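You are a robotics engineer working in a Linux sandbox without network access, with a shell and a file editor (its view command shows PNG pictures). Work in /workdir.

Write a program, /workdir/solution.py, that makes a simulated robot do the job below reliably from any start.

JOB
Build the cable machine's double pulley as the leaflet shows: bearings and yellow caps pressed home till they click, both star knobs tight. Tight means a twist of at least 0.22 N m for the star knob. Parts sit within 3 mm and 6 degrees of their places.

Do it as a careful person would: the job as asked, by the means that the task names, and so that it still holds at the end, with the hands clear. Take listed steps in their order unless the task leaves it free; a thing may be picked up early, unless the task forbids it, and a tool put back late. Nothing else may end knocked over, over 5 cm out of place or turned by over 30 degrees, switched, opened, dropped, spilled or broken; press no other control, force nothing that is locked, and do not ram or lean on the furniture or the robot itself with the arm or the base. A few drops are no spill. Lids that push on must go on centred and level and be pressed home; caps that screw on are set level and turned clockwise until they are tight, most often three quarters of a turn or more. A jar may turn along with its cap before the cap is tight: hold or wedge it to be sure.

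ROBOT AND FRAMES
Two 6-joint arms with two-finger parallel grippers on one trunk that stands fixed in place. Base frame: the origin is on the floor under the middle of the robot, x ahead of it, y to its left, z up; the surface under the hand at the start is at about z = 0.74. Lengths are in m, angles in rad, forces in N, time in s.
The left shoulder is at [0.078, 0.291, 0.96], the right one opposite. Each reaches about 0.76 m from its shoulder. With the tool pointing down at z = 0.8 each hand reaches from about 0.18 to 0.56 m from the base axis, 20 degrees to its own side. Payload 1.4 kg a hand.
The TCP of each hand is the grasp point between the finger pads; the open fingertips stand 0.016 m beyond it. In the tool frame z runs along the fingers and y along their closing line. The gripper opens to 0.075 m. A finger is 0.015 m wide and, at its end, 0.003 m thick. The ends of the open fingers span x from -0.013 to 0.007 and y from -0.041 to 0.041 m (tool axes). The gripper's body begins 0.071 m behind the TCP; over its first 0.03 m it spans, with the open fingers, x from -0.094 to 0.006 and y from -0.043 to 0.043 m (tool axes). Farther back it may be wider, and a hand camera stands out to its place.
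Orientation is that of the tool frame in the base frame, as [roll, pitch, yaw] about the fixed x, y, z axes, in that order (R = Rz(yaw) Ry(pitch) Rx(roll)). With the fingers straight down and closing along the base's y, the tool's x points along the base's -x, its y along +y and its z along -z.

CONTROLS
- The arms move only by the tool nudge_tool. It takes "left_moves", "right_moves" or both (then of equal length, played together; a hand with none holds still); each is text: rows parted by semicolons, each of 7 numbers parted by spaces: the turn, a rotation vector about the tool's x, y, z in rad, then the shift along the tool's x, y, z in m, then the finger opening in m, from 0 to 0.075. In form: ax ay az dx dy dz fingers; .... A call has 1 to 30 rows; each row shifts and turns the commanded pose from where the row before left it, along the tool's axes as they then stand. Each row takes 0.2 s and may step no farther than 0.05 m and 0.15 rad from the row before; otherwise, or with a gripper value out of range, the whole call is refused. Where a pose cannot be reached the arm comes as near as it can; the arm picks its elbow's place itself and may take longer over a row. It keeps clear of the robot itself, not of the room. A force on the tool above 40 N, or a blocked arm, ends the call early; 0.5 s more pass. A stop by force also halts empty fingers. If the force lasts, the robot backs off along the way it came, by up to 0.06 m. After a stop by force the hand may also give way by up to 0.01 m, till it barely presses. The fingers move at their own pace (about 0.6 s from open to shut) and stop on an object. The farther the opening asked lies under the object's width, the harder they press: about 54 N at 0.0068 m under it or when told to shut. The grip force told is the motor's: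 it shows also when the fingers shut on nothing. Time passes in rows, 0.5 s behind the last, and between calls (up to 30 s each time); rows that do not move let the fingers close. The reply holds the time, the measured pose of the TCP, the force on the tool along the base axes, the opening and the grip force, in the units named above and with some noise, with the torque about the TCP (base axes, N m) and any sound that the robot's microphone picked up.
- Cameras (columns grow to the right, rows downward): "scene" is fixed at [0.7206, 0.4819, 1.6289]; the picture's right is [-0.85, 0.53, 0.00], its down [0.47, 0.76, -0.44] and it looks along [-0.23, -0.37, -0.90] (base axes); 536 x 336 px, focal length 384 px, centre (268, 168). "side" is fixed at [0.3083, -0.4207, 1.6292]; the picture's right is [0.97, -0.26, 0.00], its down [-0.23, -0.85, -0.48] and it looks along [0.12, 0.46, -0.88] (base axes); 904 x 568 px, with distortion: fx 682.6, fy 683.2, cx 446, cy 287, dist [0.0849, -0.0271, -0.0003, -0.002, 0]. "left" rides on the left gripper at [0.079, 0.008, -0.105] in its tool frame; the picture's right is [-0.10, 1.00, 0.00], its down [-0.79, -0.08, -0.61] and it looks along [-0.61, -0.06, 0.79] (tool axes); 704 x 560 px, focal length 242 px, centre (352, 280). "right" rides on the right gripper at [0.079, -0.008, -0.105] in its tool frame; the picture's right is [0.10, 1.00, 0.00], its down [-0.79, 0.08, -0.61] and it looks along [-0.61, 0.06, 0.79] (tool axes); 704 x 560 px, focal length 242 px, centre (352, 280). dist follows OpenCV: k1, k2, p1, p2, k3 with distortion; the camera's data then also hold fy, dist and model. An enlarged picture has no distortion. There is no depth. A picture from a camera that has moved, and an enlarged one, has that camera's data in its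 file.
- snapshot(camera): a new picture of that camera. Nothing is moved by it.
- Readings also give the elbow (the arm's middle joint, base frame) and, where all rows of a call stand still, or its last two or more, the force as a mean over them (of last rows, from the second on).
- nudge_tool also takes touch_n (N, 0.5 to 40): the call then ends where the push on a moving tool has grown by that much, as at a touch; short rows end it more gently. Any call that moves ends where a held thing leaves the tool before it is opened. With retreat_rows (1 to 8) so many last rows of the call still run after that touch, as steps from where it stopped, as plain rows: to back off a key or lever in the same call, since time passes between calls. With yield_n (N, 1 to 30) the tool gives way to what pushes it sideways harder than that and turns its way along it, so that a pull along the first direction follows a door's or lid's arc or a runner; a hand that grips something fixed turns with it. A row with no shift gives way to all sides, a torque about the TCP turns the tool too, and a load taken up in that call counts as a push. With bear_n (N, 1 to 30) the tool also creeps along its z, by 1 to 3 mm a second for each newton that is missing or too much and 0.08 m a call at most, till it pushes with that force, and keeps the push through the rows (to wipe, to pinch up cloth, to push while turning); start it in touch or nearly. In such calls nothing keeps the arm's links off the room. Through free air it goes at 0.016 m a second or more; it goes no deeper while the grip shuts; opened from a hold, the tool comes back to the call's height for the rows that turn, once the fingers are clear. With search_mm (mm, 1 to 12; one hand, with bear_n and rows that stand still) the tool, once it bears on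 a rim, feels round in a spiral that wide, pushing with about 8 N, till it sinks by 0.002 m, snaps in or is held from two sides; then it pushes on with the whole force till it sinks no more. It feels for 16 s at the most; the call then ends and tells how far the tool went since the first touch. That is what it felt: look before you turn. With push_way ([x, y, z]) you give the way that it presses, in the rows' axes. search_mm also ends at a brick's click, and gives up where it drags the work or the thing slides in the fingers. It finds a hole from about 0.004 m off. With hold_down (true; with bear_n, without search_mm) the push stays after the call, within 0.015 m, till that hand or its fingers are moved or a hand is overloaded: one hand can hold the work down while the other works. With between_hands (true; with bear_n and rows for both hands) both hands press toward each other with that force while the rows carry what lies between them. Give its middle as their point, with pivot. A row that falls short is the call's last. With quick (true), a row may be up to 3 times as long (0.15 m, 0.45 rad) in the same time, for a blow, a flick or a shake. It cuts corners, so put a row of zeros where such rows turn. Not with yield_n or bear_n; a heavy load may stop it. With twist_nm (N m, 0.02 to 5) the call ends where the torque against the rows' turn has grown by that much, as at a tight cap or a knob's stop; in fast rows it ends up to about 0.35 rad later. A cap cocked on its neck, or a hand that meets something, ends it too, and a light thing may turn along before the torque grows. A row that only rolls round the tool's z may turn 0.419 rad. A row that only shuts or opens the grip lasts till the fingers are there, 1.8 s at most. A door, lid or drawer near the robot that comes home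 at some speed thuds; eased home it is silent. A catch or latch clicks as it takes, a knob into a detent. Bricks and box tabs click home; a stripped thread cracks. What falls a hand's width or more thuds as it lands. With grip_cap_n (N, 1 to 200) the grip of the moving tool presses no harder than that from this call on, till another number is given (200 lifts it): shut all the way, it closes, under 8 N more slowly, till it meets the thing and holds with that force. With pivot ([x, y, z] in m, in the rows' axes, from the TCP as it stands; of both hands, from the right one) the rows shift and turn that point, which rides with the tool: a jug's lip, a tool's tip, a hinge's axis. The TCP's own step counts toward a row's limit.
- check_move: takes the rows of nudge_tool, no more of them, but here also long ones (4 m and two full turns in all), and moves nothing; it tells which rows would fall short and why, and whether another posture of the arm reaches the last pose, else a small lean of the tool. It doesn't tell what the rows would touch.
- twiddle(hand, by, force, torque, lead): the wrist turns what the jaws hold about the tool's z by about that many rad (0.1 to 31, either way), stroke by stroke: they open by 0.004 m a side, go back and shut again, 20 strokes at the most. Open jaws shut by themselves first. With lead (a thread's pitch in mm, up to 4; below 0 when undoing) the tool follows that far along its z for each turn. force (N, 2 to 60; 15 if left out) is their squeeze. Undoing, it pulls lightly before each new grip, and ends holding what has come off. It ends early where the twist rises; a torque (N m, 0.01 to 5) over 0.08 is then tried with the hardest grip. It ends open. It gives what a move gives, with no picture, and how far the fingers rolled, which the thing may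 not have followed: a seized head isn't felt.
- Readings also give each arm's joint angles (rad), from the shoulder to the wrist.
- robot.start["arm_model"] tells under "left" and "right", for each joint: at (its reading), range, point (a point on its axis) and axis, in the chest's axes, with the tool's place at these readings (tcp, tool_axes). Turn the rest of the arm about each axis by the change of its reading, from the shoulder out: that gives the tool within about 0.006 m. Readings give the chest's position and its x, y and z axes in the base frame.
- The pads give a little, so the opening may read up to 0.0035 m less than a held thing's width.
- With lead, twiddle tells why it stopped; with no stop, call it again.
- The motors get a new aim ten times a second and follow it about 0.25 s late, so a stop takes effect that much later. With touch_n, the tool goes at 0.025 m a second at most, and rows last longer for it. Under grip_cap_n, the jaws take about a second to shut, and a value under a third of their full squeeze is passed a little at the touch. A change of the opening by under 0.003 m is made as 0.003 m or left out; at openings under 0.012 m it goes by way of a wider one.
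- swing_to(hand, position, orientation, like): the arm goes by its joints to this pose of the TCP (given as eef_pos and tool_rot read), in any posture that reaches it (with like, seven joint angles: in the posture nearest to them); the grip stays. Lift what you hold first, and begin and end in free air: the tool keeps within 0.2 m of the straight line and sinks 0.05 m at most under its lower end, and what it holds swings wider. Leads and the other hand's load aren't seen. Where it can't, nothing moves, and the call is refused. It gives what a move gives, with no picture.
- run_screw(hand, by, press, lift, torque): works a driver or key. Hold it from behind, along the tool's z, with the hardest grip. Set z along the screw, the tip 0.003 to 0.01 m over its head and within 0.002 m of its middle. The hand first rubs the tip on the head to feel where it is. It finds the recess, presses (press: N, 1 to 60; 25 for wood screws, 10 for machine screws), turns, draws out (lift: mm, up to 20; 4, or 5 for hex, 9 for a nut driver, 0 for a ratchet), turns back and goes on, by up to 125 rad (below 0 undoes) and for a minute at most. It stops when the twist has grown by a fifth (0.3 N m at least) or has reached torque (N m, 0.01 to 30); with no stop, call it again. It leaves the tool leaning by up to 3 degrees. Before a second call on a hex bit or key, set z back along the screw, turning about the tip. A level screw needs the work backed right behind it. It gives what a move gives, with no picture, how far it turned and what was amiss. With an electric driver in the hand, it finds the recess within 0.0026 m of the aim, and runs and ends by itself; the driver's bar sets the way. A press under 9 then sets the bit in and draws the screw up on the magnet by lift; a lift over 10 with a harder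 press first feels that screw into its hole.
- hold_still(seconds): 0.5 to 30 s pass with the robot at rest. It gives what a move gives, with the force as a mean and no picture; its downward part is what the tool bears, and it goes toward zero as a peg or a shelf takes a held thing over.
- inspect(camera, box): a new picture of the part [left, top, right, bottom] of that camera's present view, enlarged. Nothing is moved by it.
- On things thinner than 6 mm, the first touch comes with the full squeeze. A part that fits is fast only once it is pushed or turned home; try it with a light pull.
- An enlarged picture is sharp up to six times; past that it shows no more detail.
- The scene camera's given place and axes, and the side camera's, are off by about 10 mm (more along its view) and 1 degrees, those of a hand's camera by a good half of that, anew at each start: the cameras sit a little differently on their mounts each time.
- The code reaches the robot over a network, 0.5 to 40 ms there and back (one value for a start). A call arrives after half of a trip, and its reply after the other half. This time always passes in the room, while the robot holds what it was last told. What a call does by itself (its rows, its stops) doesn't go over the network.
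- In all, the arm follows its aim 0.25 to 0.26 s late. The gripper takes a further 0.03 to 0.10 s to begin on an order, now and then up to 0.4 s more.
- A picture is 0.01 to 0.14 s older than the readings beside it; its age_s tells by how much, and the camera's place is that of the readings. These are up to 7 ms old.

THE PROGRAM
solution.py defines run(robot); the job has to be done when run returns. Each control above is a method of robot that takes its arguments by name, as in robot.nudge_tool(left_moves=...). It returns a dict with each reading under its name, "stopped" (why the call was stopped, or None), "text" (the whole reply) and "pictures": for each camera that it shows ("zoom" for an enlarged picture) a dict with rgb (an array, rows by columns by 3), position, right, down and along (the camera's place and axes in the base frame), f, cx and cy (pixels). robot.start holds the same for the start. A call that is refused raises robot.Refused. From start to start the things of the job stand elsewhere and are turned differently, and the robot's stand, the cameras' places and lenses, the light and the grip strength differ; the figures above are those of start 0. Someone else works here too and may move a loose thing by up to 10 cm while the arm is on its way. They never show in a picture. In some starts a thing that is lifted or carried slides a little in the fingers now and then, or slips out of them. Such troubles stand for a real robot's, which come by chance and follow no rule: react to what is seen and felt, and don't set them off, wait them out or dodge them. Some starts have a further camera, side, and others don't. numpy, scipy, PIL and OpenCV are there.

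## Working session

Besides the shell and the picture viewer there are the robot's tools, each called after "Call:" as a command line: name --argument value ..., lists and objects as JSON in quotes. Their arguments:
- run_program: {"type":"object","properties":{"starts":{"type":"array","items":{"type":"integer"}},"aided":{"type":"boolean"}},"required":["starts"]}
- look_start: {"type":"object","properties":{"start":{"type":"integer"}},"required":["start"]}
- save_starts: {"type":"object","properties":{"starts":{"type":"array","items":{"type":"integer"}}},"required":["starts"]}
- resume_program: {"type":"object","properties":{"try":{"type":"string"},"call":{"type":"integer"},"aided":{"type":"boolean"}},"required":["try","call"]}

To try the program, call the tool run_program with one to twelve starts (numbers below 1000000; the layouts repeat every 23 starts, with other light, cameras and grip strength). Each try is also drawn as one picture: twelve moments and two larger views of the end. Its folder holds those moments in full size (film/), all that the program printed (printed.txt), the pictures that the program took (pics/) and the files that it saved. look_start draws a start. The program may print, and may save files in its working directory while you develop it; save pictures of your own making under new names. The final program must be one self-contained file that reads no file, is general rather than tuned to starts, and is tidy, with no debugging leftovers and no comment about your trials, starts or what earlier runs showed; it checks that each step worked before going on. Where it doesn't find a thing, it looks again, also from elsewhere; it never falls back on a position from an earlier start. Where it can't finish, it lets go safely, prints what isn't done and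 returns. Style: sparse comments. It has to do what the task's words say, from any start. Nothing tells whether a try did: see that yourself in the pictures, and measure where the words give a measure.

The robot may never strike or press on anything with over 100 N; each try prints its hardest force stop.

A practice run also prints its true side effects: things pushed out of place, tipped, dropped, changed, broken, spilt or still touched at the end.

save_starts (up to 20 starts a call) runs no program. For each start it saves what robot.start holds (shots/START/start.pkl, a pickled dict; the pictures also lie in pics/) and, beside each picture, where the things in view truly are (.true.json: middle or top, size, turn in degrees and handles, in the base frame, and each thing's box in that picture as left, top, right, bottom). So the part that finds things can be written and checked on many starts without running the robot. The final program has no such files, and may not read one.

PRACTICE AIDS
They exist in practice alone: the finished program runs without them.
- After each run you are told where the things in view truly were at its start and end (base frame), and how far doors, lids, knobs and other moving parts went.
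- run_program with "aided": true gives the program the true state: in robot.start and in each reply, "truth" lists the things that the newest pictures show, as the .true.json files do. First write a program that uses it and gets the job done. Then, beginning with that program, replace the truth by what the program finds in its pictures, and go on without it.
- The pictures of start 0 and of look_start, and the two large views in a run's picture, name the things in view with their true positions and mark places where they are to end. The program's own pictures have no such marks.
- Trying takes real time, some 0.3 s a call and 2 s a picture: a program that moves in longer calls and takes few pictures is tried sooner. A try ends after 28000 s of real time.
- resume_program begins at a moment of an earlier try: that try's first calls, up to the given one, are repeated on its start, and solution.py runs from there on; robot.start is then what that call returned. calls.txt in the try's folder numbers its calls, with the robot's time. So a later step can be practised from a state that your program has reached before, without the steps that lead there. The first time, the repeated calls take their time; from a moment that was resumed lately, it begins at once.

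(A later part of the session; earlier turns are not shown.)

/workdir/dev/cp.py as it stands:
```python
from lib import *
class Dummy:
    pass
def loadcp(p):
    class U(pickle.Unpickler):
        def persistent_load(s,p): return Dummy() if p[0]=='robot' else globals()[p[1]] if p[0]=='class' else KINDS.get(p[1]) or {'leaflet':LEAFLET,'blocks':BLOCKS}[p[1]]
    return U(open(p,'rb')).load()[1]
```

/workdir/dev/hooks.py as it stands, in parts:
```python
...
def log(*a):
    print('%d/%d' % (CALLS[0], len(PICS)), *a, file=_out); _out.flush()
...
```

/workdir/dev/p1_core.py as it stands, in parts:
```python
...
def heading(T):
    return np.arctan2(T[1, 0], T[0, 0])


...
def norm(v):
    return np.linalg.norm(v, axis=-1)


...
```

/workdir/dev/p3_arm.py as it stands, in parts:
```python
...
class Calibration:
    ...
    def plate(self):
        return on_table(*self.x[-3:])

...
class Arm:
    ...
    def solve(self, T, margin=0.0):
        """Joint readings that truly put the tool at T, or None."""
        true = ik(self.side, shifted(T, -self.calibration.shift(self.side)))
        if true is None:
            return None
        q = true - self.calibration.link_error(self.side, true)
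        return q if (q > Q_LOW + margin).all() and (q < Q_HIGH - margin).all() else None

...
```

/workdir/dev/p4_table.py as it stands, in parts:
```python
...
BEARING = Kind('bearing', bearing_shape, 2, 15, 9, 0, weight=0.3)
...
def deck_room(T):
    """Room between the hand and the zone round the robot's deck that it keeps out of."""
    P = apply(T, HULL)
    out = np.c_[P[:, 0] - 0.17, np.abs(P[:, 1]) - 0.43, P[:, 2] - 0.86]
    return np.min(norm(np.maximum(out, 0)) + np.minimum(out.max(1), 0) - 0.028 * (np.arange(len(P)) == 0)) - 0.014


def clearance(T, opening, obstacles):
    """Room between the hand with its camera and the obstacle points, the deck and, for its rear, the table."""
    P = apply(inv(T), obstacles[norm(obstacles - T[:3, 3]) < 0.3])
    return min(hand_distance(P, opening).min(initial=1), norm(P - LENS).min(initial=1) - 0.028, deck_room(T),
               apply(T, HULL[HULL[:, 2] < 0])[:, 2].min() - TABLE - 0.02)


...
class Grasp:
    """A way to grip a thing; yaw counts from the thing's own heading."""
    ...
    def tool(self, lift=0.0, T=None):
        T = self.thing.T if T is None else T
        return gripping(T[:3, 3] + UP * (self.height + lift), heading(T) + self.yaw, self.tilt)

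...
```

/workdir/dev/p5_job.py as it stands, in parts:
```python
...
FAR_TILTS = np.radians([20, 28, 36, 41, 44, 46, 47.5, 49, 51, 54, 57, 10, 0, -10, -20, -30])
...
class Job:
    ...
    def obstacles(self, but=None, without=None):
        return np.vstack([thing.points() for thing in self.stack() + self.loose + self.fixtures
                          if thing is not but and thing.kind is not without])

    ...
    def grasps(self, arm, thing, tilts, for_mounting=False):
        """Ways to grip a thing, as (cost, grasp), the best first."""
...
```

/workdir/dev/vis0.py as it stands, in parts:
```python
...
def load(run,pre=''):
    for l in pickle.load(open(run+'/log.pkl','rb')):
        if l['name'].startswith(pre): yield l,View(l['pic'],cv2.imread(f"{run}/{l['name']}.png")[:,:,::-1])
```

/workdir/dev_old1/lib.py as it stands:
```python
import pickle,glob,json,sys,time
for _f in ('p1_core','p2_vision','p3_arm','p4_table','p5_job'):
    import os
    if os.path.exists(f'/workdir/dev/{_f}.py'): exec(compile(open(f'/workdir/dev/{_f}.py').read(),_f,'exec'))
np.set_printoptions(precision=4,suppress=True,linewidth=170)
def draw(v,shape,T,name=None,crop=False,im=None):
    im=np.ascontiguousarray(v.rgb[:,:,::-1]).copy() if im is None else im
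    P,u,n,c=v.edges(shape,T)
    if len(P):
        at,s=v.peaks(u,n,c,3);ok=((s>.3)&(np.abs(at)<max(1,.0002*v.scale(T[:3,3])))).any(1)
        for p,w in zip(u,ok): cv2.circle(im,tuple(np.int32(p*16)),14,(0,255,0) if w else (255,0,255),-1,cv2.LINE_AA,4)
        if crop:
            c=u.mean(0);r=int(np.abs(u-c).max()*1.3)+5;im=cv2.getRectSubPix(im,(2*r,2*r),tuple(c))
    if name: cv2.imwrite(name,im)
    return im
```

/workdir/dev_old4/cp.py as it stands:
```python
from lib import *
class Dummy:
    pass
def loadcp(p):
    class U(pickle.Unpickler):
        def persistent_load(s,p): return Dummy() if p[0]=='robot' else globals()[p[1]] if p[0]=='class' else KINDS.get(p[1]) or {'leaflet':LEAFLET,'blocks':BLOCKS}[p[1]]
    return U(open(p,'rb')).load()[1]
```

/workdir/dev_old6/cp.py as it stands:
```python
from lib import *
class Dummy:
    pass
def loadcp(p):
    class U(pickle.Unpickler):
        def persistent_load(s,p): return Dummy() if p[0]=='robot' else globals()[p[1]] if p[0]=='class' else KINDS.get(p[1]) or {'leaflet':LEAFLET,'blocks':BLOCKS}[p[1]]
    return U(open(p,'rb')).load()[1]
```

```bash
cd /workdir/dev; cat p1_core.py p3_arm.py
```

```text
"""Builds the cable machine's double pulley with two soft arms and their hand cameras."""
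from collections import Counter
from contextlib import suppress
from itertools import product

import cv2
import numpy as np
from scipy.spatial import cKDTree
from scipy.spatial.transform import Rotation

MM = 0.001
TABLE = 0.74
UP = np.array([0.0, 0.0, 1.0])


class Failed(Exception):
    """A step did not work."""


class Unseen(Failed):
    """A thing is not where it is looked for."""


# ---------------------------------------------------------------- geometry

def rx(a):
    c, s = np.cos(a), np.sin(a)
    return np.array([[1, 0, 0], [0, c, -s], [0, s, c]])


def ry(a):
    c, s = np.cos(a), np.sin(a)
    return np.array([[c, 0, s], [0, 1, 0], [-s, 0, c]])


def rz(a):
    c, s = np.cos(a), np.sin(a)
    return np.array([[c, -s, 0], [s, c, 0], [0, 0, 1]])


def turn(w):
    return Rotation.from_rotvec(w).as_matrix()


def rotvec(R):
    return Rotation.from_matrix(R).as_rotvec()


def pose(R=np.eye(3), p=(0, 0, 0)):
    T = np.eye(4)
    T[:3, :3], T[:3, 3] = R, p
    return T


def inv(T):
    return pose(T[:3, :3].T, -T[:3, :3].T @ T[:3, 3])


def apply(T, points):
    return np.asarray(points) @ T[:3, :3].T + T[:3, 3]


def shifted(T, by):
    return pose(T[:3, :3], T[:3, 3] + by)


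def changed(T, d):
    """T turned about its own origin by d[:3] and shifted by d[3:]."""
    return pose(turn(d[:3]) @ T[:3, :3], T[:3, 3] + d[3:])


def change(T, since):
    return np.r_[rotvec(T[:3, :3] @ since[:3, :3].T), T[:3, 3] - since[:3, 3]]


def on_table(x, y, yaw=0.0, height=0.0):
    return pose(rz(yaw), (x, y, TABLE + height))


def heading(T):
    return np.arctan2(T[1, 0], T[0, 0])


def wrap(a, period=2 * np.pi):
    return (a + period / 2) % period - period / 2


def norm(v):
    return np.linalg.norm(v, axis=-1)


# ---------------------------------------------------------------- kinematics

SIGN = {'left': 1, 'right': -1}
SHOULDER = {side: np.array([0.06, 0.3 * s, 0.96]) for side, s in SIGN.items()}
DOWN = np.diag([-1.0, 1.0, -1.0])
Q_LOW = np.array([-2.2, -1.2, 0.42, -1.47, 0.2, -1.99])
Q_HIGH = np.array([2.2, 1.95, 2.9, 1.47, 2.94, 1.99])


def chain(side, q):
    """The tool's pose, and a point and the direction of each joint axis."""
    s = SIGN[side]
    A = rz(-s * q[0])
    upper = SHOULDER[side] + A @ [0.02, 0, 0]
    elbow = upper + A @ ry(q[1]) @ [0, 0, 0.264]
    fore = elbow + A @ ry(q[1] + q[2] - np.pi / 2) @ [0.245, 0, 0.06]
    B = A @ ry(q[1] + q[2] + q[3] - np.pi)
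    wrist = fore + B @ [0, 0, -0.074]
    C = B @ rx(s * (q[4] - np.pi / 2))
    R = C @ rz(s * q[5]) @ DOWN
    points = np.array([SHOULDER[side], upper, elbow, fore, wrist, wrist])
    axes = np.array([-s * UP, A[:, 1], A[:, 1], A[:, 1], s * B[:, 0], s * C[:, 2]])
    return pose(R, wrist + R @ [0.044, 0, 0.1663]), points, axes


def fk(side, q):
    return chain(side, q)[0]


def jacobian(side, q, point=(0, 0, 0)):
    """Turn and shift of a point of the tool for each joint."""
    T, points, axes = chain(side, q)
    return np.c_[axes, np.cross(axes, apply(T, point) - points)].T


def ik(side, T):
    s = SIGN[side]
    W = apply(T, [-0.044, 0, -0.1663]) - SHOULDER[side]
    azimuth = np.arctan2(W[1], W[0])
    M = rz(-azimuth) @ T[:3, :3] @ DOWN
    pitch = np.arctan2(M[0, 2], M[2, 2])
    r = np.hypot(W[0], W[1]) - 0.02 + 0.074 * np.sin(pitch)
    z = W[2] + 0.074 * np.cos(pitch)
    a, b = 0.264, np.hypot(0.245, 0.06)
    cosine = (r * r + z * z - a * a - b * b) / (2 * a * b)
    if abs(cosine) > 1:
        return None
    bend = np.arccos(cosine)
    upper = np.arctan2(r, z) - np.arctan2(b * np.sin(bend), a + b * cosine)
    elbow = bend + np.arctan2(0.06, 0.245)
    return np.array([-s * azimuth, upper, elbow, pitch - upper - elbow + np.pi,
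                     np.pi / 2 - s * np.arcsin(np.clip(M[1, 2], -1, 1)), s * np.arctan2(M[1, 0], M[1, 1])])


def gravity_load(side, q):
    """Rough torque of the arm's own weight on each joint."""
    T, points, axes = chain(side, q)
    masses = ((1.2, (points[1] + points[2]) / 2, 2), (0.9, (points[2] + points[3]) / 2, 3),
              (0.45, points[3], 3), (0.8, apply(T, [-0.04, 0, -0.12]), 6))
    load = np.zeros(6)
    for mass, at, n in masses:
        lever = at - points[:n]
        load[:n] += 9.81 * mass * (axes[:n, 1] * lever[:, 0] - axes[:n, 0] * lever[:, 1])
    return load


def facing(yaw, tilt, roll=0.0):
    """Tool axes: fingers down, their tips swung toward yaw by tilt, closing across it."""
    return rz(yaw) @ rx(roll) @ ry(-tilt) @ DOWN


def bearing_from(side, p):
    return np.arctan2(p[1] - SHOULDER[side][1], p[0] - SHOULDER[side][0])


def nominal_mount(side):
    s = SIGN[side]
    return pose(rz(0.098 * s) @ ry(-0.6587) @ rz(np.pi / 2), (0.0792, 0.0077 * s, -0.105))


# ---------------------------------------------------------------- the hand's shape

TIP = np.array([0.006, 0.0, 0.016])


def hand_distance(P, opening):
    """Lower bound of the distance from points (tool axes) to fingers and gripper body."""
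    x, y, back = P[..., 0], np.abs(P[..., 1]), TIP[2] - P[..., 2]
    out = y - opening / 2
    thick = np.minimum(0.003 + np.maximum(0.16 * back, 0.42 * (back - 0.0135)), 0.024)
    finger = np.maximum.reduce([-back, back - 0.09, x - 0.0065, (-0.0045 - 0.86 * back - x) * 0.76,
                                -out, (out - thick) * 0.92])
    body = np.maximum.reduce([0.087 - back, back - 0.26, x - 0.0065, -0.094 - x, y - 0.046])
    return np.minimum(finger, body)


# ---------------------------------------------------------------- calibration

class Calibration:
    """Kalman filter over each arm's joint offsets, sag, camera mount and shift, and the axle plate's place."""
    MEAN = np.r_[0, -8, 0, 0, 0, 0, 0.7, 2.2, 2.4, 4, [0] * 9] * 1e-3
    PRIOR = np.r_[9, 14, 14, 55, 35, 45, 0.8, 1.3, 1.6, 2.5, [7] * 3, 3.8, 3.8, 7, [1.3] * 3] * 1e-3
    PLAY = np.array([2.5, 1.5, 1.5, 2.0, 3.0, 3.5]) * 1e-3
    # With the hand straight ahead at mid reach, the offsets turn the tool but hardly shift it.
    MID_REACH = np.array([0, 0.42, 1.85, 0.87, np.pi / 2, 0])

    def __init__(self):
        self.x = np.r_[self.MEAN, self.MEAN, 0, 0, 0]
        self.P = np.diag(np.r_[self.PRIOR, self.PRIOR, 1, 1, 1] ** 2)
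        self.shifts = {side: self.shift(side, self.x) for side in SIGN}

    def of(self, side, x):
        return (self.x if x is None else x)[:-3].reshape(2, -1)[list(SIGN).index(side)]

    def link_error(self, side, q, x=None):
        x, load = self.of(side, x), gravity_load(side, q)
        return x[:6] + np.r_[0, x[6:10] * [load[1], load[2], np.tanh(load[3] / 0.2), np.tanh(load[4] / 0.1)], 0]

    def shift(self, side, x=None):
        if x is None:
            return self.shifts[side]
        q = self.MID_REACH
        return (fk(side, q) - fk(side, q + self.link_error(side, q, x)))[:3, 3] + self.of(side, x)[16:]

    def tool(self, side, q, x=None):
        return shifted(fk(side, q + self.link_error(side, q, x)), self.shift(side, x))

    def mount(self, side, x=None):
        return nominal_mount(side) @ changed(pose(), self.of(side, x)[10:16])

    def camera(self, side, q, x=None):
        return self.tool(side, q, x) @ self.mount(side, x)

    def plate(self):
        return on_table(*self.x[-3:])

    def plate_moved(self, T, shift, angle):
        self.x[-3:] = T[0, 3], T[1, 3], heading(T)
        self.P[-3:, -3:] += np.diag([shift, shift, angle]) ** 2

    def update(self, residual, noise):
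        x = self.x.copy()
        for _ in range(3):
            r = residual(x)
            H = np.array([residual(x + 1e-5 * e) - r for e in np.eye(len(x))]).T / 1e-5
            gain = self.P @ H.T @ np.linalg.inv(H @ self.P @ H.T + noise)
            x = self.x - gain @ (r + H @ (self.x - x))
        keep = np.eye(len(x)) - gain @ H
        self.x, self.P = x, keep @ self.P @ keep.T + gain @ noise @ gain.T
        self.shifts = {side: self.shift(side, x) for side in SIGN}

    def see_fingers(self, side, view, match):
        seen = inv(view.T) @ match.T
        self.update(lambda x: change(view.T @ inv(self.mount(side, x)), view.T @ seen),
                    np.linalg.inv(match.information + np.eye(6)) + np.diag([4e-3] * 3 + [1e-4] * 3) ** 2)

    def see_plate(self, side, q, view, match):
        seen = inv(view.T) @ match.T
        J = jacobian(side, q, apply(inv(self.tool(side, q)), match.T[:3, 3])) * self.PLAY
        self.update(lambda x: change(self.camera(side, q, x) @ seen, on_table(*x[-3:])),
                    np.linalg.inv(match.information + np.eye(6)) + J @ J.T + np.diag([1e-3] * 3 + [3e-4] * 3) ** 2)


# ---------------------------------------------------------------- arms

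STIFFNESS = np.array([80.0, 80.0, 80.0, 10.0, 10.0, 10.0])
FRICTION_BAND = np.array([9, 27, 17, 22, 19, 14]) * 1e-3
BREAKAWAY = np.array([12, 32, 23, 25, 19, 15]) * 1e-3
SHOULDER_ONLY = np.eye(6)[1]
OPEN = 0.075


class Stopped(Failed):
    """A move ended early."""


class Arm:
    """One arm, driven by its joints so that their friction can be allowed for."""

    def __init__(self, robot, side, calibration):
        self.robot, self.side, self.calibration = robot, side, calibration
        self.band = {1: FRICTION_BAND.copy(), -1: FRICTION_BAND.copy()}
        self.breakaway = {1: BREAKAWAY.copy(), -1: BREAKAWAY.copy()}
        self.clicks, self.calibrated, self.aim_known, self.torques = 0, False, False, []
        self.read(robot.start)
        self.aim, self.opening = self.q.copy(), OPEN
        self.load, self.in_hand, self.held_width, self.weight = None, None, None, 0.0

    def read(self, reply):
        q = np.delete(np.array(reply[self.side + '_joint angles'], float), 2)
        told = pose(Rotation.from_euler('xyz', reply[self.side + '_tool_rot']).as_matrix(), reply[self.side + '_eef_pos'])
        weight = 1 / np.array([7e-4] * 3 + [1e-4] * 3)
        J = jacobian(self.side, q) * weight[:, None]
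        self.q = q + np.linalg.solve(J.T @ J + np.eye(6) / 6e-4 ** 2, J.T @ (weight * change(told, fk(self.side, q))))
        self.width = reply[self.side + '_gripper_width']
        self.grip = reply[self.side + '_grasp_force']
        self.wrench = np.r_[reply[self.side + '_ft_torque'], reply[self.side + '_wrist_force']]
        self.text = reply['text']
        self.clicks += any('snap' in line or 'click' in line for line in self.text.split('\n') if line.startswith('heard'))

    def tool(self, q=None):
        return self.calibration.tool(self.side, self.q if q is None else q)

    def holds(self):
        return abs(self.width - self.held_width) < 0.003

    def solve(self, T, margin=0.0):
        """Joint readings that truly put the tool at T, or None."""
        true = ik(self.side, shifted(T, -self.calibration.shift(self.side)))
        if true is None:
            return None
        q = true - self.calibration.link_error(self.side, true)
        return q if (q > Q_LOW + margin).all() and (q < Q_HIGH - margin).all() else None

    def need(self, T):
        q = self.solve(T)
        if q is None:
            raise Failed(f'the {self.side} arm does not reach')
        return q

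    def effort(self, q, force):
        """How far the aim must lie beyond q for the fingertips to exert a force."""
        return jacobian(self.side, q, TIP)[3:].T @ force / STIFFNESS

    def drag(self, q):
        """Each joint's friction at q against that at mid reach: the shoulder's grows with its load."""
        return 1 + SHOULDER_ONLY * 0.08 * (abs(gravity_load(self.side, q)[1]) + 0.4 * self.weight - 7.5)

    def rest(self, q, way=0):
        """The aim in the middle of the friction band round q, or at its edge for joints that move."""
        lead = (self.band[1] - self.band[-1]) / 2 + way * (self.band[1] + self.band[-1]) / 2
        return q + lead * self.drag(q) + self.effort(q, self.weight * UP)

    def swing(self, q):
        """Moves by an absolute command, after which the aim is known for sure."""
        T = fk(self.side, q)
        self.read(self.robot.swing_to(hand=self.side, position=T[:3, 3].tolist(), like=np.insert(q, 2, 0).tolist(),
                                      orientation=Rotation.from_matrix(T[:3, :3]).as_euler('xyz').tolist()))
        self.aim, self.aim_known = q.copy(), True

    def play(self, aims, openings=None, **options):
        """Sends joint aims, one a row."""
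        rows, before = [], fk(self.side, self.aim)
        for i, aim in enumerate(aims):
            aim = np.clip(aim, Q_LOW - 0.055, Q_HIGH + 0.055)
            T = fk(self.side, aim)
            d = change(T, before)
            parts = int(max(1, np.ceil(norm(d[:3]) / 0.145), np.ceil(norm(d[3:]) / 0.048)))
            opening = self.opening if openings is None else openings[i]
            for _ in range(parts):
                R = before[:3, :3].T
                rows.append((np.r_[R @ d[:3] / parts, R @ d[3:] / parts, np.clip(opening, 0, OPEN)], aim))
                before = changed(before, d / parts)
        for i in range(0, len(rows), 30):
            batch = rows[i:i + 30]
            moves = '; '.join(' '.join(f'{v:.7f}' for v in row) for row, _ in batch)
            reply = self.robot.nudge_tool(**{self.side + '_moves': moves}, **options)
            self.read(reply)
            self.aim, self.opening = batch[-1][1], batch[-1][0][6]
            if reply['stopped'] or 'out of reach' in reply['text']:
                self.aim, self.aim_known = self.q.copy(), False
                raise Stopped(reply['stopped'] or f'the {self.side} arm does not reach')

    def leading(self, path):
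        """Aims for a list of joint readings that lead each joint by its friction, and each joint's last way."""
        way, turning_point, aims = np.zeros(6), self.q, []
        for q in path:
            moving = np.abs(q - turning_point) > 0.002
            way = np.where(moving, np.sign(q - turning_point), way)
            turning_point = np.where(moving, q, turning_point)
            aims.append(self.rest(q, way))
        return aims, way

    def follow(self, path, opening=None, free=True):
        """Runs along a list of joint readings; in free air, learns the friction from where it ends."""
        aims, way = self.leading(path)
        last_stretch = path[-1] - np.vstack([self.q, path])[-min(4, len(path) + 1)]
        aims += [aims[-1]] * 2 + [self.rest(path[-1])]
        self.play(aims, None if opening is None else [opening] * len(aims))
        if free and self.weight < 2:
            for j in np.flatnonzero(last_stretch * way > 0.012):
                band = self.band[int(way[j])]
                short = np.clip(way[j] * (path[-1][j] - self.q[j]), -0.01, 0.01)
                band[j] = np.clip(band[j] + 0.4 * short, 0.3 * FRICTION_BAND[j], 2 * FRICTION_BAND[j])

    def straight(self, T, step=0.012, since=None):
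        """Joint readings along the straight line to T."""
        since = self.tool() if since is None else since
        d = change(T, since)
        n = int(max(1, np.ceil(norm(d[3:]) / step), np.ceil(norm(d[:3]) / (8 * step))))
        between = [self.solve(changed(since, d * k / n)) for k in range(1, n)]
        return [q for q in between if q is not None] + [self.need(T)]

    def pulse(self, dq):
        """Shifts joints by less than they slip: a short kick past the friction, then back to its middle."""
        before, way = self.q, np.sign(dq)
        push = np.where(way > 0, self.breakaway[1], self.breakaway[-1]) * self.drag(before) + 1.3 * np.abs(dq)
        kick = np.where(way == 0, self.rest(before), before + way * push + self.effort(before, self.weight * UP))
        self.play([kick, kick, self.rest(before + dq)])
        moved = (self.q - before) * way
        for j in np.flatnonzero(way):
            breakaway = self.breakaway[int(way[j])]
            short = max(0.004, abs(dq[j])) if moved[j] < 0.0007 else 0.7 * (abs(dq[j]) - moved[j])
            breakaway[j] = np.clip(breakaway[j] + np.clip(short, -0.005, 0.005), 0.4 * BREAKAWAY[j], 1.8 * BREAKAWAY[j])

    def poised(self, T, gap):
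        """The joint readings from which the shoulder alone lowers the tool by gap to T."""
        q = self.need(T)
        return q + SHOULDER_ONLY * gap / jacobian(self.side, q, TIP)[5, 1]

    def miss(self, T, point, gap):
        """How far a point of the tool is from being poised over T (sideways, in height, in heading), and its Jacobian."""
        J = jacobian(self.side, self.q, point)
        skew = np.eye(6)[[3, 4, 5, 2]]
        skew[:2, 5] = -J[3:5, 1] / J[5, 1]
        return skew @ change(T @ pose(p=point), self.tool() @ pose(p=point)) + [0, 0, gap, 0], skew @ J

    def coarseness(self):
        """How much less finely than usual the arm moves as it nears full stretch."""
        return np.clip(1 + 6 * (0.95 - self.q[2]), 1, 2.5)

    def trim(self, T, point, gap, sideways, upward, heading_error=1.0):
        """Poises a point of the tool over its place at T, within these tolerances."""
        coarse = self.coarseness()
        gap += (coarse - 1) * upward
        for attempt in range(14):
            miss, J = self.miss(T, point, gap)
            wrong = np.array([norm(miss[:2]) > sideways] * 2 + [abs(miss[2]) > coarse * upward, abs(miss[3]) > heading_error])
            dq = self.poised(T, gap) - self.q
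            if attempt < 3 and (np.abs(dq) > np.array([6, 14, 8, 18, 18, 14]) * 1e-3 * coarse ** np.array([0, 2, 2, 2, 0, 0])).any():
                dq[np.abs(dq) < 0.003] = 0
            elif not wrong.any():
                break
            else:
                wrong[:2] |= wrong[3]
                joints, dq = np.array([3, 4, 1, 5])[wrong], np.zeros(6)
                dq[joints] = np.linalg.solve(J[wrong][:, joints], miss[wrong])
                dq[:5] *= np.abs(dq[:5]) * norm(J[:3, :5].T) > 0.5 * sideways
            self.pulse(dq)

    def dip(self, height):
        """Lowers the fingertips by the shoulder alone, which keeps them on a known arc."""
        dq = SHOULDER_ONLY * -height / jacobian(self.side, self.q, TIP)[5, 1]
        self.follow([self.q + dq * k for k in (0.35, 0.7, 1.0)], free=False)

    def feel(self, depth, sway, swivel=0.0):
        """Bears down lightly by the shoulder while the wrist circles, so that the chamfers guide the load."""
        effort = self.effort(self.q, -UP * STIFFNESS[1] * depth / jacobian(self.side, self.q, TIP)[5, 1] ** 2)
        goal = self.rest(self.q, SHOULDER_ONLY) + effort
        reach = (self.band[1] + self.band[-1]) / 2 + np.array([0, 0, 0, sway, 1.3 * sway, swivel])
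        circle = [goal + reach * [0, 0, 0, np.cos(a), np.sin(a), np.cos(a / 2) * (swivel > 0)] for a in np.arange(16) * np.pi / 4]
        self.play([goal] + circle + [goal, goal, self.rest(self.q) + SHOULDER_ONLY * effort])

    def bear(self, force):
        """Presses the fingertips, already in touch, straight down."""
        effort = self.effort(self.q, -force * UP)
        goal = self.rest(self.q, np.clip(effort / 0.015, -1, 1)) + effort
        self.play(list(np.linspace(self.aim, goal, 7)[1:]) + [goal] * 2)

    def relax(self):
        self.play(list(np.linspace(self.aim, self.rest(self.q), 2 + int(np.abs(self.aim - self.q).max() / 0.04))[1:]))

    def set_opening(self, opening):
        steps = list(np.linspace(self.opening, opening, 2 + int(abs(opening - self.opening) / 0.005))[1:]) + [opening] * 2
        self.play([self.aim] * len(steps), steps)

    def look(self, at=None, zoom=1.0):
        """A picture from the hand camera, enlarged round a point."""
        view = photograph(self.robot, self.side, self.calibration.camera(self.side, self.q), at, zoom)
        view.hand = self.tool(), self.width
        return view
```

```bash
cd /workdir/dev; cat > t27.py <<'E'
from cp import *
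job=loadcp('/workdir/runs/028_start212/cp0311.pkl')
print('plate',job.plate.T[:3,3],np.degrees(heading(job.plate.T)))
for t in job.loose+job.fixtures: print(t.kind.name,t.T[:3,3].round(3))
th=[t for t in job.loose if t.kind is BEARING][0]
ob=job.obstacles(th)
for arm in job.arms:
    gs=job.grasps(arm,th,FAR_TILTS)
    print(arm.side,len(gs),[(round(c,2),round(np.degrees(g.yaw)),round(np.degrees(g.tilt))) for c,g in gs[:12]])
arm=job.arms[0]
for t in (10,0,-10,-20,-30,-35,-40):
  for yaw in range(0,360,30):
    g=Grasp(arm,th,np.radians(yaw),np.radians(t));lo,hi=g.tool(),g.tool(.035)
    q,q2=arm.solve(lo,0.0),arm.solve(hi,0.0)
    if q is not None: print(t,yaw,q.round(2),q2 is not None,'deck %.1f %.1f'%(1e3*deck_room(lo),1e3*deck_room(hi)),'room %.1f %.1f'%(1e3*clearance(lo,g.gape,ob),1e3*clearance(hi,g.gape,ob)))
E
python3 t27.py; grep -n "PICK\|PUT" ../runs/*_start5/out.txt | head -40
```

```text
plate [0.4081 0.372  0.7405] 89.43187502185575
cover plate [0.516 0.458 0.754]
sleeve [0.459 0.062 0.74 ]
sleeve [0.654 0.287 0.74 ]
sleeve [0.624 0.311 0.74 ]
cap [0.585 0.08  0.74 ]
cap [0.618 0.103 0.74 ]
star knob [0.501 0.363 0.74 ]
star knob [0.344 0.116 0.74 ]
bearing [0.217 0.337 0.74 ]
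cap [0.582 0.153 0.74 ]
spacer [0.423 0.728 0.74 ]
spacer [0.241 0.704 0.74 ]
leaflet [0.564 0.526 0.742]
left 0 []
right 0 []
10 0 [-0.18  0.14  2.77  0.12  1.56 -0.21] True deck -50.5 -15.5 room -50.5 -15.5
10 30 [-0.21  0.14  2.77  0.13  1.65  0.27] True deck -50.5 -15.5 room -50.5 -15.5
10 60 [-0.25  0.13  2.77  0.17  1.72  0.76] True deck -46.7 -15.5 room -46.7 -15.5
10 90 [-0.27  0.13  2.77  0.25  1.76  1.26] True deck -13.0 -13.0 room -13.0 -13.0
10 120 [-0.27  0.13  2.77  0.35  1.76  1.79] True deck -31.0 -25.2 room -31.0 -25.2
10 270 [-0.12  0.13  2.77  0.32  1.42 -1.73] True deck -13.0 -13.0 room -13.0 -13.0
10 300 [-0.12  0.13  2.77  0.23  1.43 -1.2 ] True deck -45.1 -15.5 room -45.1 -15.5
10 330 [-0.14  0.13  2.77  0.16  1.48 -0.7 ] True deck -50.5 -15.5 room -50.5 -15.5
0 0 [-0.15  0.29  2.59  0.32  1.59 -0.19] True deck -35.0 0.0 room -35.0 0.0
0 30 [-0.26  0.28  2.59  0.32  1.59  0.23] True deck -35.0 0.0 room -35.0 0.0
0 60 [-0.36  0.26  2.64  0.3   1.59  0.65] True deck -33.0 -9.2 room -33.0 -9.2
0 90 [-0.43  0.21  2.71  0.28  1.59  1.1 ] True deck -13.0 -13.0 room -13.0 -13.0
0 120 [-0.46  0.14  2.81  0.25  1.59  1.6 ] True deck -47.0 -29.4 room -47.0 -29.4
0 270 [ 0.07  0.16  2.78  0.26  1.6  -1.53] True deck -13.0 -13.0 room -13.0 -13.0
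0 300 [ 0.03  0.22  2.69  0.29  1.6  -1.05] True deck -33.0 -9.2 room -33.0 -9.2
0 330 [-0.05  0.26  2.62  0.31  1.59 -0.61] True deck -35.0 0.0 room -35.0 0.0
-10 0 [-0.13  0.43  2.42  0.52  1.62 -0.17] True deck -21.6 13.4 room -21.6 13.4
-10 30 [-0.29  0.43  2.43  0.51  1.55  0.19] True deck -21.6 11.5 room -21.6 11.5
-10 60 [-0.44  0.39  2.5   0.45  1.49  0.56] True deck -15.8 -6.0 room -15.8 -6.0
-10 90 [-0.57  0.31  2.63  0.35  1.44  0.96] True deck -13.0 -13.0 room -13.0 -13.0
-10 120 [-0.64  0.21  2.8   0.21  1.42  1.42] True deck -36.7 -32.3 room -36.7 -32.3
-10 270 [ 0.25  0.24  2.76  0.25  1.77 -1.36] True deck -13.0 -13.0 room -13.0 -13.0
-10 300 [ 0.16  0.33  2.6   0.38  1.73 -0.92] True deck -15.8 -6.0 room -15.8 -6.0
-10 330 [ 0.02  0.4   2.48  0.47  1.68 -0.53] True deck -21.6 11.5 room -21.6 11.5
-20 0 [-0.12  0.59  2.25  0.71  1.64 -0.15] True deck -10.9 23.2 room -10.9 23.2
-20 30 [-0.31  0.59  2.26  0.7   1.52  0.16] True deck -9.0 17.5 room -9.0 17.5
-20 60 [-0.5   0.54  2.36  0.61  1.42  0.48] True deck -2.5 -2.5 room -2.5 -2.5
-20 90 [-0.68  0.45  2.53  0.45  1.32  0.83] True deck -13.0 -13.0 room -13.0 -13.0
-20 120 [-0.8   0.33  2.76  0.21  1.26  1.24] True deck -41.7 -34.7 room -41.7 -34.7
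-20 270 [ 0.39  0.36  2.7   0.27  1.92 -1.19] True deck -13.0 -13.0 room -13.0 -13.0
-20 300 [ 0.25  0.47  2.48  0.49  1.85 -0.8 ] True deck -2.5 -2.5 room -2.5 -2.5
-20 330 [ 0.07  0.55  2.32  0.64  1.75 -0.46] True deck -9.0 17.5 room -9.0 17.5
-30 0 [-0.11  0.75  2.07  0.89  1.65 -0.13] True deck 7.2 25.6 room -0.2 25.6
-30 30 [-0.33  0.75  2.08  0.88  1.5   0.13] True deck 8.3 23.5 room -0.2 23.5
-30 60 [-0.55  0.69  2.2   0.77  1.35  0.4 ] True deck 1.0 1.0 room -0.2 1.0
-30 90 [-0.76  0.6   2.41  0.57  1.22  0.7 ] True deck -13.0 -13.0 room -13.0 -13.0
-30 120 [-0.94  0.49  2.69  0.25  1.12  1.06] True deck -46.5 -43.7 room -46.5 -43.7
-30 270 [ 0.51  0.52  2.62  0.34  2.05 -1.03] True deck -13.0 -13.0 room -13.0 -13.0
-30 300 [ 0.33  0.63  2.35  0.63  1.94 -0.69] True deck 1.0 1.0 room -0.2 1.0
-30 330 [ 0.11  0.71  2.16  0.81  1.8  -0.4 ] True deck 8.3 23.5 room -0.2 23.5
-35 0 [-0.1   0.84  1.98  0.99  1.66 -0.12] True deck 17.6 25.6 room -5.3 25.6
-35 30 [-0.34  0.83  2.    0.97  1.49  0.12] True deck 17.4 26.5 room -5.3 26.5
-35 60 [-0.57  0.78  2.12  0.86  1.33  0.37] True deck 2.7 2.7 room -5.3 2.7
-35 90 [-0.79  0.68  2.35  0.64  1.18  0.64] True deck -13.0 -13.0 room -13.0 -13.0
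-35 120 [-0.99  0.57  2.64  0.3   1.05  0.98] True deck -48.6 -48.6 room -48.6 -48.6
-35 270 [ 0.56  0.6   2.56  0.39  2.11 -0.95] True deck -13.0 -13.0 room -13.0 -13.0
-35 300 [ 0.35  0.71  2.29  0.7   1.98 -0.63] True deck 2.7 2.7 room -5.3 2.7
-35 330 [ 0.13  0.79  2.08  0.9   1.82 -0.37] True deck 17.4 26.5 room -5.3 26.5
-40 0 [-0.1   0.92  1.89  1.08  1.66 -0.11] True deck 25.7 25.7 room -11.2 23.8
-40 30 [-0.34  0.91  1.91  1.07  1.48  0.1 ] True deck 26.6 26.7 room -11.2 23.8
-40 60 [-0.58  0.86  2.04  0.94  1.3   0.33] True deck 4.3 4.3 room -11.2 4.3
-40 90 [-0.82  0.76  2.28  0.71  1.14  0.58] True deck -13.0 -13.0 room -13.0 -13.0
-40 120 [-1.04  0.66  2.59  0.35  1.    0.89] True deck -50.3 -50.3 room -50.3 -50.3
-40 240 [ 0.8   0.63  2.86 -0.06  2.27 -1.26] True deck -85.2 -69.5 room -85.2 -69.5
-40 270 [ 0.61  0.69  2.51  0.45  2.16 -0.87] True deck -13.0 -13.0 room -13.0 -13.0
-40 300 [ 0.38  0.79  2.21  0.78  2.01 -0.58] True deck 4.3 4.3 room -11.2 4.3
-40 330 [ 0.14  0.88  2.    0.98  1.84 -0.33] True deck 26.6 26.7 room -11.2 23.8
../runs/016_start5/out.txt:35:30/8 PICK axle plate left yaw 16 tilt 20 [349.0 340.3 739.5]
../runs/016_start5/out.txt:40:40/10 PUT axle plate [440.0 350.0 740.0] 1.3089969389957472
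../runs/016_start5/out.txt:44:48/11 PICK spacer left yaw 0 tilt 20 [553.6 266.5 740.0]
../runs/016_start5/out.txt:63:82/18 PICK spacer left yaw 75 tilt 20 [138.7 687.1 740.0]
../runs/016_start5/out.txt:84:111/25 PICK sheave left yaw 45 tilt 20 [442.7 590.9 740.0]
../runs/016_start5/out.txt:104:141/32 PICK sheave left yaw 45 tilt 20 [215.4 563.4 740.0]
../runs/016_start5/out.txt:124:178/40 PICK bearing left yaw 0 tilt 20 [496.9 288.1 740.0]
../runs/019_start5/out.txt:35:30/8 PICK axle plate left yaw 16 tilt 20 [349.8 341.4 739.6]
../runs/019_start5/out.txt:40:40/10 PUT axle plate [440.0 350.0 740.0] 1.3089969389957472
../runs/019_start5/out.txt:44:48/11 PICK spacer left yaw 0 tilt 20 [554.4 267.6 740.0]
../runs/019_start5/out.txt:64:80/18 PICK spacer left yaw 75 tilt 20 [139.5 688.2 740.0]
../runs/019_start5/out.txt:85:112/25 PICK sheave left yaw 45 tilt 20 [443.5 592.0 740.0]
../runs/019_start5/out.txt:105:152/32 PICK sheave left yaw 30 tilt 20 [216.2 564.4 740.0]
../runs/019_start5/out.txt:125:187/39 PICK bearing left yaw 0 tilt 20 [497.7 289.2 740.0]
../runs/019_start5/out.txt:154:207/43 PICK bearing left yaw 0 tilt 20 [484.1 195.7 740.0]
../runs/019_start5/out.txt:182:248/52 PICK bearing left yaw 60 tilt -20 [227.2 334.2 740.0]
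../runs/019_start5/out.txt:187:262/54 PUT bearing [490.0 275.0 740.0] 0.0
../runs/019_start5/out.txt:189:269/54 PICK bearing left yaw 0 tilt 20 [486.1 275.9 740.0]
../runs/019_start5/out.txt:216:311/63 PICK spacer left yaw 60 tilt 20 [255.7 705.7 740.0]
../runs/019_start5/out.txt:234:339/70 PICK spacer left yaw -15 tilt 43 [438.4 737.2 740.0]
../runs/019_start5/out.txt:239:356/72 PUT spacer [340.0 625.0 740.0] 1.0471975511965976
../runs/019_start5/out.txt:241:364/72 PICK spacer left yaw 45 tilt 20 [340.6 625.6 740.0]
../runs/019_start5/out.txt:268:411/82 PICK sleeve left yaw -30 tilt 20 [472.5 54.1 740.0]
../runs/019_start5/out.txt:287:439/89 PICK sleeve left yaw 0 tilt 27 [643.2 310.1 740.0]
../runs/019_start5/out.txt:307:469/96 PICK sleeve left yaw 0 tilt 36 [674.8 287.5 740.0]
../runs/019_start5/out.txt:312:488/98 PUT sleeve [490.0 300.0 740.0] 0.0
../runs/019_start5/out.txt:314:495/98 PICK sleeve left yaw -0 tilt 20 [487.6 300.2 740.0]
../runs/019_start5/out.txt:335:548/106 PICK cover plate left yaw -42 tilt 20 [534.7 458.9 754.0]
../runs/019_start5/out.txt:365:590/115 PICK cover plate left yaw -12 tilt 10 [493.4 328.5 740.0]
../runs/019_start5/out.txt:370:600/117 PUT cover plate [490.0 225.0 740.0] 0.7853981633974483
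../runs/019_start5/out.txt:372:607/117 PICK cover plate left yaw 45 tilt 24 [485.0 225.0 740.0]
../runs/019_start5/out.txt:389:635/124 PICK star knob left yaw -19 tilt 20 [354.9 109.7 740.0]
../runs/019_start5/out.txt:567:887/145 PICK star knob left yaw 38 tilt 20 [566.7 353.1 740.0]
../runs/019_start5/out.txt:607:970/161 PICK star knob left yaw 38 tilt 20 [562.1 351.8 740.0]
../runs/019_start5/out.txt:640:1036/171 PICK star knob left yaw 38 tilt 27 [561.8 351.1 740.0]
../runs/019_start5/out.txt:660:1076/178 PICK star knob left yaw 20 tilt 49 [372.8 275.8 740.0]
../runs/020_start5/out.txt:36:30/8 PICK axle plate left yaw 16 tilt 20 [348.8 340.7 739.4]
../runs/020_start5/out.txt:42:41/10 PUT axle plate [440.0 350.0 740.0] 1.3089969389957472
../runs/020_start5/out.txt:46:49/11 PICK spacer left yaw 75 tilt 20 [138.5 687.5 740.0]
../runs/020_start5/out.txt:68:81/19 PICK spacer left yaw 0 tilt 20 [553.4 266.9 740.0]
```

```bash
cd /workdir/dev; cat st9.py; cat lib.py | head -50; ls ../shots | tr '\n' ' '; cat ../shots/5/pics/*scene*.true.json | head -30
```

```text
from cp import *
import re
def truth(l):
    out=[]
    for f in glob.glob(f'/workdir/shots/{l}/pics/*.true.json'):
        d=json.load(open(f))
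        for t in (d if isinstance(d,list) else d.get('things',d)):
            if 'centre' in t and not any(norm(np.array(t['centre'][:2])-o[1][:2])<.004 for o in out): out.append((t['name'],np.array(t['centre'])))
    return out
if __name__=='__main__':
  for l in (21,44): print([(n[-6:],(c[:2]*1e3).round().tolist()) for n,c in truth(l)])
  for r in sorted(glob.glob('/workdir/runs/02[123]_start*')):
    if not glob.glob(r+'/cp*.pkl'): continue
    s=int(r.split('start')[1]);T=truth(s%23);L=pickle.load(open(r+'/log.pkl','rb'));E={'left':[],'right':[]}
    for line in open(r+'/out.txt'):
        m=re.match(r'\d+/(\d+) thing (.*) q (\S+) n \d+ \[.*\] \[(.*)\]',line)
        if m and float(m[3])>.8:
            p=np.array(m[4].split(),float)/1e3;side=L['PICS'][int(m[1])-1]['side']
            c=[c for n,c in T if m[2].split()[0] in n and norm(c[:2]-p[:2])<.045]
            if c:
                c=min(c,key=lambda c:norm(c[:2]-p[:2]));R=rz(bearing_from(side,c));E[side].append([norm((c-SHOULDER[side])[:2]),*(R.T@(p-c))[:2]])
    job=loadcp(sorted(glob.glob(r+'/cp*.pkl'))[-1])
    print(r[14:],end=' ')
    for side in E:
        e=np.array(E[side])
        if len(e): print('|',side[0],'n%2d rad %5.1f sd %.1f max %4.1f az %5.1f'%(len(e),e[:,1].mean()*1e3,e[:,1].std()*1e3,np.abs(e[:,1]).max()*1e3,(e[:,2]/e[:,0]).mean()*1e3),'q0 %5.1f'%(1e3*job.calibration.x[job.calibration.block[side][0]]),end=' ')
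    print()
import pickle,glob,json,sys,time
for _f in ('p1_core','p2_vision','p3_arm','p4_table','p5_job'):
    import os
    if os.path.exists(f'/workdir/dev/{_f}.py'): exec(compile(open(f'/workdir/dev/{_f}.py').read(),_f,'exec'))
np.set_printoptions(precision=4,suppress=True,linewidth=170)
def draw(v,shape,T,name=None,crop=False,im=None):
    im=np.ascontiguousarray(v.rgb[:,:,::-1]).copy() if im is None else im
    P,u,n,c=v.edges(shape,T)
    if len(P):
        at,s=v.peaks(u,n,c,3);ok=((s>.3)&(np.abs(at)<max(1,.0002*v.scale(T[:3,3])))).any(1)
        for p,w in zip(u,ok): cv2.circle(im,tuple(np.int32(p*16)),14,(0,255,0) if w else (255,0,255),-1,cv2.LINE_AA,4)
        if crop:
            c=u.mean(0);r=int(np.abs(u-c).max()*1.3)+5;im=cv2.getRectSubPix(im,(2*r,2*r),tuple(c))
    if name: cv2.imwrite(name,im)
    return im
def f1(v,k=1e3): return '['+' '.join('%.1f'%x for x in np.ravel(v)*k)+']'
VERB=[0]
def log(*a):
    if VERB[0]: print(*a)
KINDS={k.name:k for k in(SPACER,SHEAVE,BEARING,SLEEVE,KNOB,CAP,COVER,PLATE)}
def pic(run,n,L=None):
    L=L or pickle.load(open(f'/workdir/runs/{run}/log.pkl','rb'))
    p=L['PICS'][n];return View(dict(rgb=cv2.imread(f'/workdir/runs/{run}/v{n:03d}.jpg')[:,:,::-1],f=p['f'],cx=p['centre'][0]+.5,cy=p['centre'][1]+.5),p['T']),p
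0 1 10 100 101 102 103 104 105 106 107 108 109 11 110 111 112 113 12 13 14 15 16 17 18 19 2 20 21 22 3 37 4 40 41 44 5 50 53 6 60 67 7 8 9 {"time_s": 0.0, "things": [{"name": "axle plate", "centre": [0.337, 0.344, 0.77], "size": [0.184, 0.056, 0.06], "yaw": -134.0, "tilt": 0, "foot_top_z": [0.74, 0.8], "box": [236, 157, 284, 207]}, {"name": "axle spacer", "centre": [0.536, 0.272, 0.744], "size": [0.019, 0.019, 0.008], "yaw": 87.0, "tilt": 0, "foot_top_z": [0.74, 0.748]}, {"name": "axle spacer", "centre": [0.242, 0.698, 0.744], "size": [0.019, 0.019, 0.008], "yaw": 122.0, "tilt": 0, "foot_top_z": [0.74, 0.748]}, {"name": "cable sheave", "centre": [0.204, 0.56, 0.749], "size": [0.058, 0.057, 0.018], "yaw": 171.0, "tilt": 0, "foot_top_z": [0.74, 0.758], "box": [211, 121, 228, 137]}, {"name": "axle spacer", "centre": [0.42, 0.728, 0.744], "size": [0.019, 0.019, 0.008], "yaw": 137.0, "tilt": 0, "foot_top_z": [0.74, 0.748]}, {"name": "axle spacer", "centre": [0.128, 0.68, 0.744], "size": [0.019, 0.019, 0.008], "yaw": 179.0, "tilt": 0, "foot_top_z": [0.74, 0.748]}, {"name": "cable sheave", "centre": [0.426, 0.587, 0.749], "size": [0.058, 0.057, 0.018], "yaw": -44.0, "tilt": 0, "foot_top_z": [0.74, 0.758], "box": [272, 111, 288, 126]}, {"name": "guard sleeve", "centre": [0.459, 0.063, 0.757], "size": [0.016, 0.016, 0.035], "yaw": 177.0, "tilt": 0, "foot_top_z": [0.74, 0.775], "box": [304, 259, 310, 266]}, {"name": "guard sleeve", "centre": [0.623, 0.313, 0.757], "size": [0.016, 0.016, 0.035], "yaw": 155.0, "tilt": 0, "foot_top_z": [0.74, 0.775], "box": [344, 178, 351, 186]}, {"name": "guard sleeve", "centre": [0.654, 0.291, 0.757], "size": [0.016, 0.016, 0.035], "yaw": 110.0, "tilt": 0, "foot_top_z": [0.74, 0.775], "box": [354, 183, 361, 192]}, {"name": "cover plate", "centre":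 [0.514, 0.459, 0.756], "size": [0.184, 0.056, 0.005], "yaw": -42.0, "tilt": 0, "foot_top_z": [0.754, 0.759], "box": [283, 127, 336, 167]}, {"name": "ball bearing", "centre": [0.481, 0.292, 0.744], "size": [0.03, 0.029, 0.009], "yaw": -171.0, "tilt": 0, "foot_top_z": [0.74, 0.749], "box": [300, 188, 310, 197]}, {"name": "star knob", "centre": [0.343, 0.117, 0.752], "size": [0.039, 0.039, 0.024], "yaw": -109.0, "tilt": 0, "foot_top_z": [0.74, 0.764], "box": [261, 241, 274, 255]}, {"name": "ball bearing", "centre": [0.217, 0.335, 0.744], "size": [0.03, 0.029, 0.009], "yaw": 96.0, "tilt": 0, "foot_top_z": [0.74, 0.749], "box": [220, 182, 229, 191]}, {"name": "star knob", "centre": [0.5, 0.364, 0.752], "size": [0.039, 0.039, 0.024], "yaw": -29.0, "tilt": 0, "foot_top_z": [0.74, 0.764], "box": [302, 165, 314, 177]}, {"name": "post cap", "centre": [0.584, 0.157, 0.747], "size": [0.015, 0.015, 0.014], "yaw": -90.0, "tilt": 0, "foot_top_z": [0.74, 0.754]}]}
```

```bash
cd /workdir; for d in runs/028_*; do echo == $d; grep "FAILED\|CRASH\|blocked\|   ! [^h]\|thud\|END" $d/out.txt | grep -v "no way to move" | cut -c1-200; done
```

```text
== runs/028_start207
870/139 FAILED the star knob is not where it was ['mount', 'fetch', 'pick', 'measure', 'see_thing']
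1331/192 END 17 sim 2199 real 3876 cpu 90
== runs/028_start211
94/20 FAILED the spacer is not where it was ['mount', 'fetch', 'pick', 'measure', 'see_thing']
951/147    ! right hand out of reach, approached as far as the arm can: row 2 (row 2: the arm would meet the robot's body; short by 0.013 m and 0.035 rad)
951/147 FAILED the right arm does not reach ['mount', 'screw', 'twist', '_logged', 'play']
1387/203 END 17 sim 2352 real 3989 cpu 131
== runs/028_start212
120/28 FAILED the spacer is not where it was ['mount', 'fetch', 'pick', 'measure', 'see_thing']
601/112 END 5 sim 773 real 936 cpu 143
== runs/028_start213
552/109 FAILED the cover plate is not between the fingers ['mount', 'fetch', 'pick', 'grip']
1314/193 END 17 sim 2208 real 3877 cpu 89
== runs/028_start215
138/29 blocked [4.6 4.7 0.8]
678/129 blocked [2.7 -2.5 -1.3]
1389/200 END 17 sim 2308 real 4033 cpu 72
== runs/028_start216
1280/191 END 17 sim 2207 real 3918 cpu 75
== runs/028_start217
121/25 FAILED the sheave is not where it was ['mount', 'fetch', 'pick', 'measure', 'see_thing']
1365/205 END 17 sim 2335 real 4170 cpu 112
== runs/028_start221
125/23 blocked [-2.6 0.6 1.0]
298/61 FAILED the bearing is not where it was ['mount', 'fetch', 'bring', 'carry', 'pick', 'measure', 'see_thing']
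345/68 FAILED the bearing is not between the fingers ['mount', 'fetch', 'bring', 'carry', 'pick', 'grip']
1350/196 blocked [-2.5 0.2 -0.7]
1477/217 blocked [-1.4 1.7 0.8]
1508/223 END 17 sim 2529 real 4394 cpu 179
== runs/028_start223
671/122 FAILED the star knob is not where it was ['mount', 'fetch', 'pick', 'measure', 'see_thing']
910/143    ! right hand out of reach, approached as far as the arm can: row 2 (row 2: the arm would meet the robot's body; short by 0.004 m and 0.017 rad)
910/143 FAILED the right arm does not reach ['mount', 'screw', 'twist', '_logged', 'play']
1447/200 END 17 sim 2392 real 4106 cpu 112
== runs/028_start225
1256/192 END 17 sim 2194 real 3849 cpu 101
== runs/028_start228
995/152 FAILED the axle plate is not seen ['mount', 'screw', 'height_on_post', 'see_mounted', 'see_plate']
1546/214 END 17 sim 2573 real 4354 cpu 122
== runs/028_start229
1308/188 END 17 sim 2203 real 3949 cpu 74
```

```bash
cd /workdir; cat runs/028_start221/printed.txt | tail -5; grep -n -i "stop" runs/028_start221/calls.txt | head; python3 - <<'E'
import pickle,numpy as np
L=pickle.load(open('/workdir/runs/028_start221/log.pkl','rb'))['LOG']
F=[(np.linalg.norm(l['wrench'][3:]),l['call'],l['by']) for l in L]
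print([(round(f,1),c,b) for f,c,b in sorted(F)[::-1][:15]])
E
sed -n 1,5p runs/028_start221/calls.txt | cut -c1-200
```

```text
The double pulley is built.
[(np.float64(24.5), 288, 'bear'), (np.float64(22.7), 1422, 'bear'), (np.float64(22.2), 1050, 'twist'), (np.float64(22.0), 1048, 'twist'), (np.float64(21.9), 1049, 'twist'), (np.float64(21.8), 1036, 'twist'), (np.float64(19.9), 1037, 'twist'), (np.float64(18.1), 1281, 'twist'), (np.float64(18.1), 287, 'bear'), (np.float64(18.0), 1279, 'twist'), (np.float64(17.7), 1254, 'twist'), (np.float64(17.6), 1307, 'twist'), (np.float64(17.2), 509, 'bear'), (np.float64(17.2), 1305, 'twist'), (np.float64(17.2), 1282, 'twist')]
1 0.8 s swing_to
2 4.9 s nudge_tool
3 5.7 s swing_to
4 8.8 s nudge_tool
5 8.8 s inspect
```

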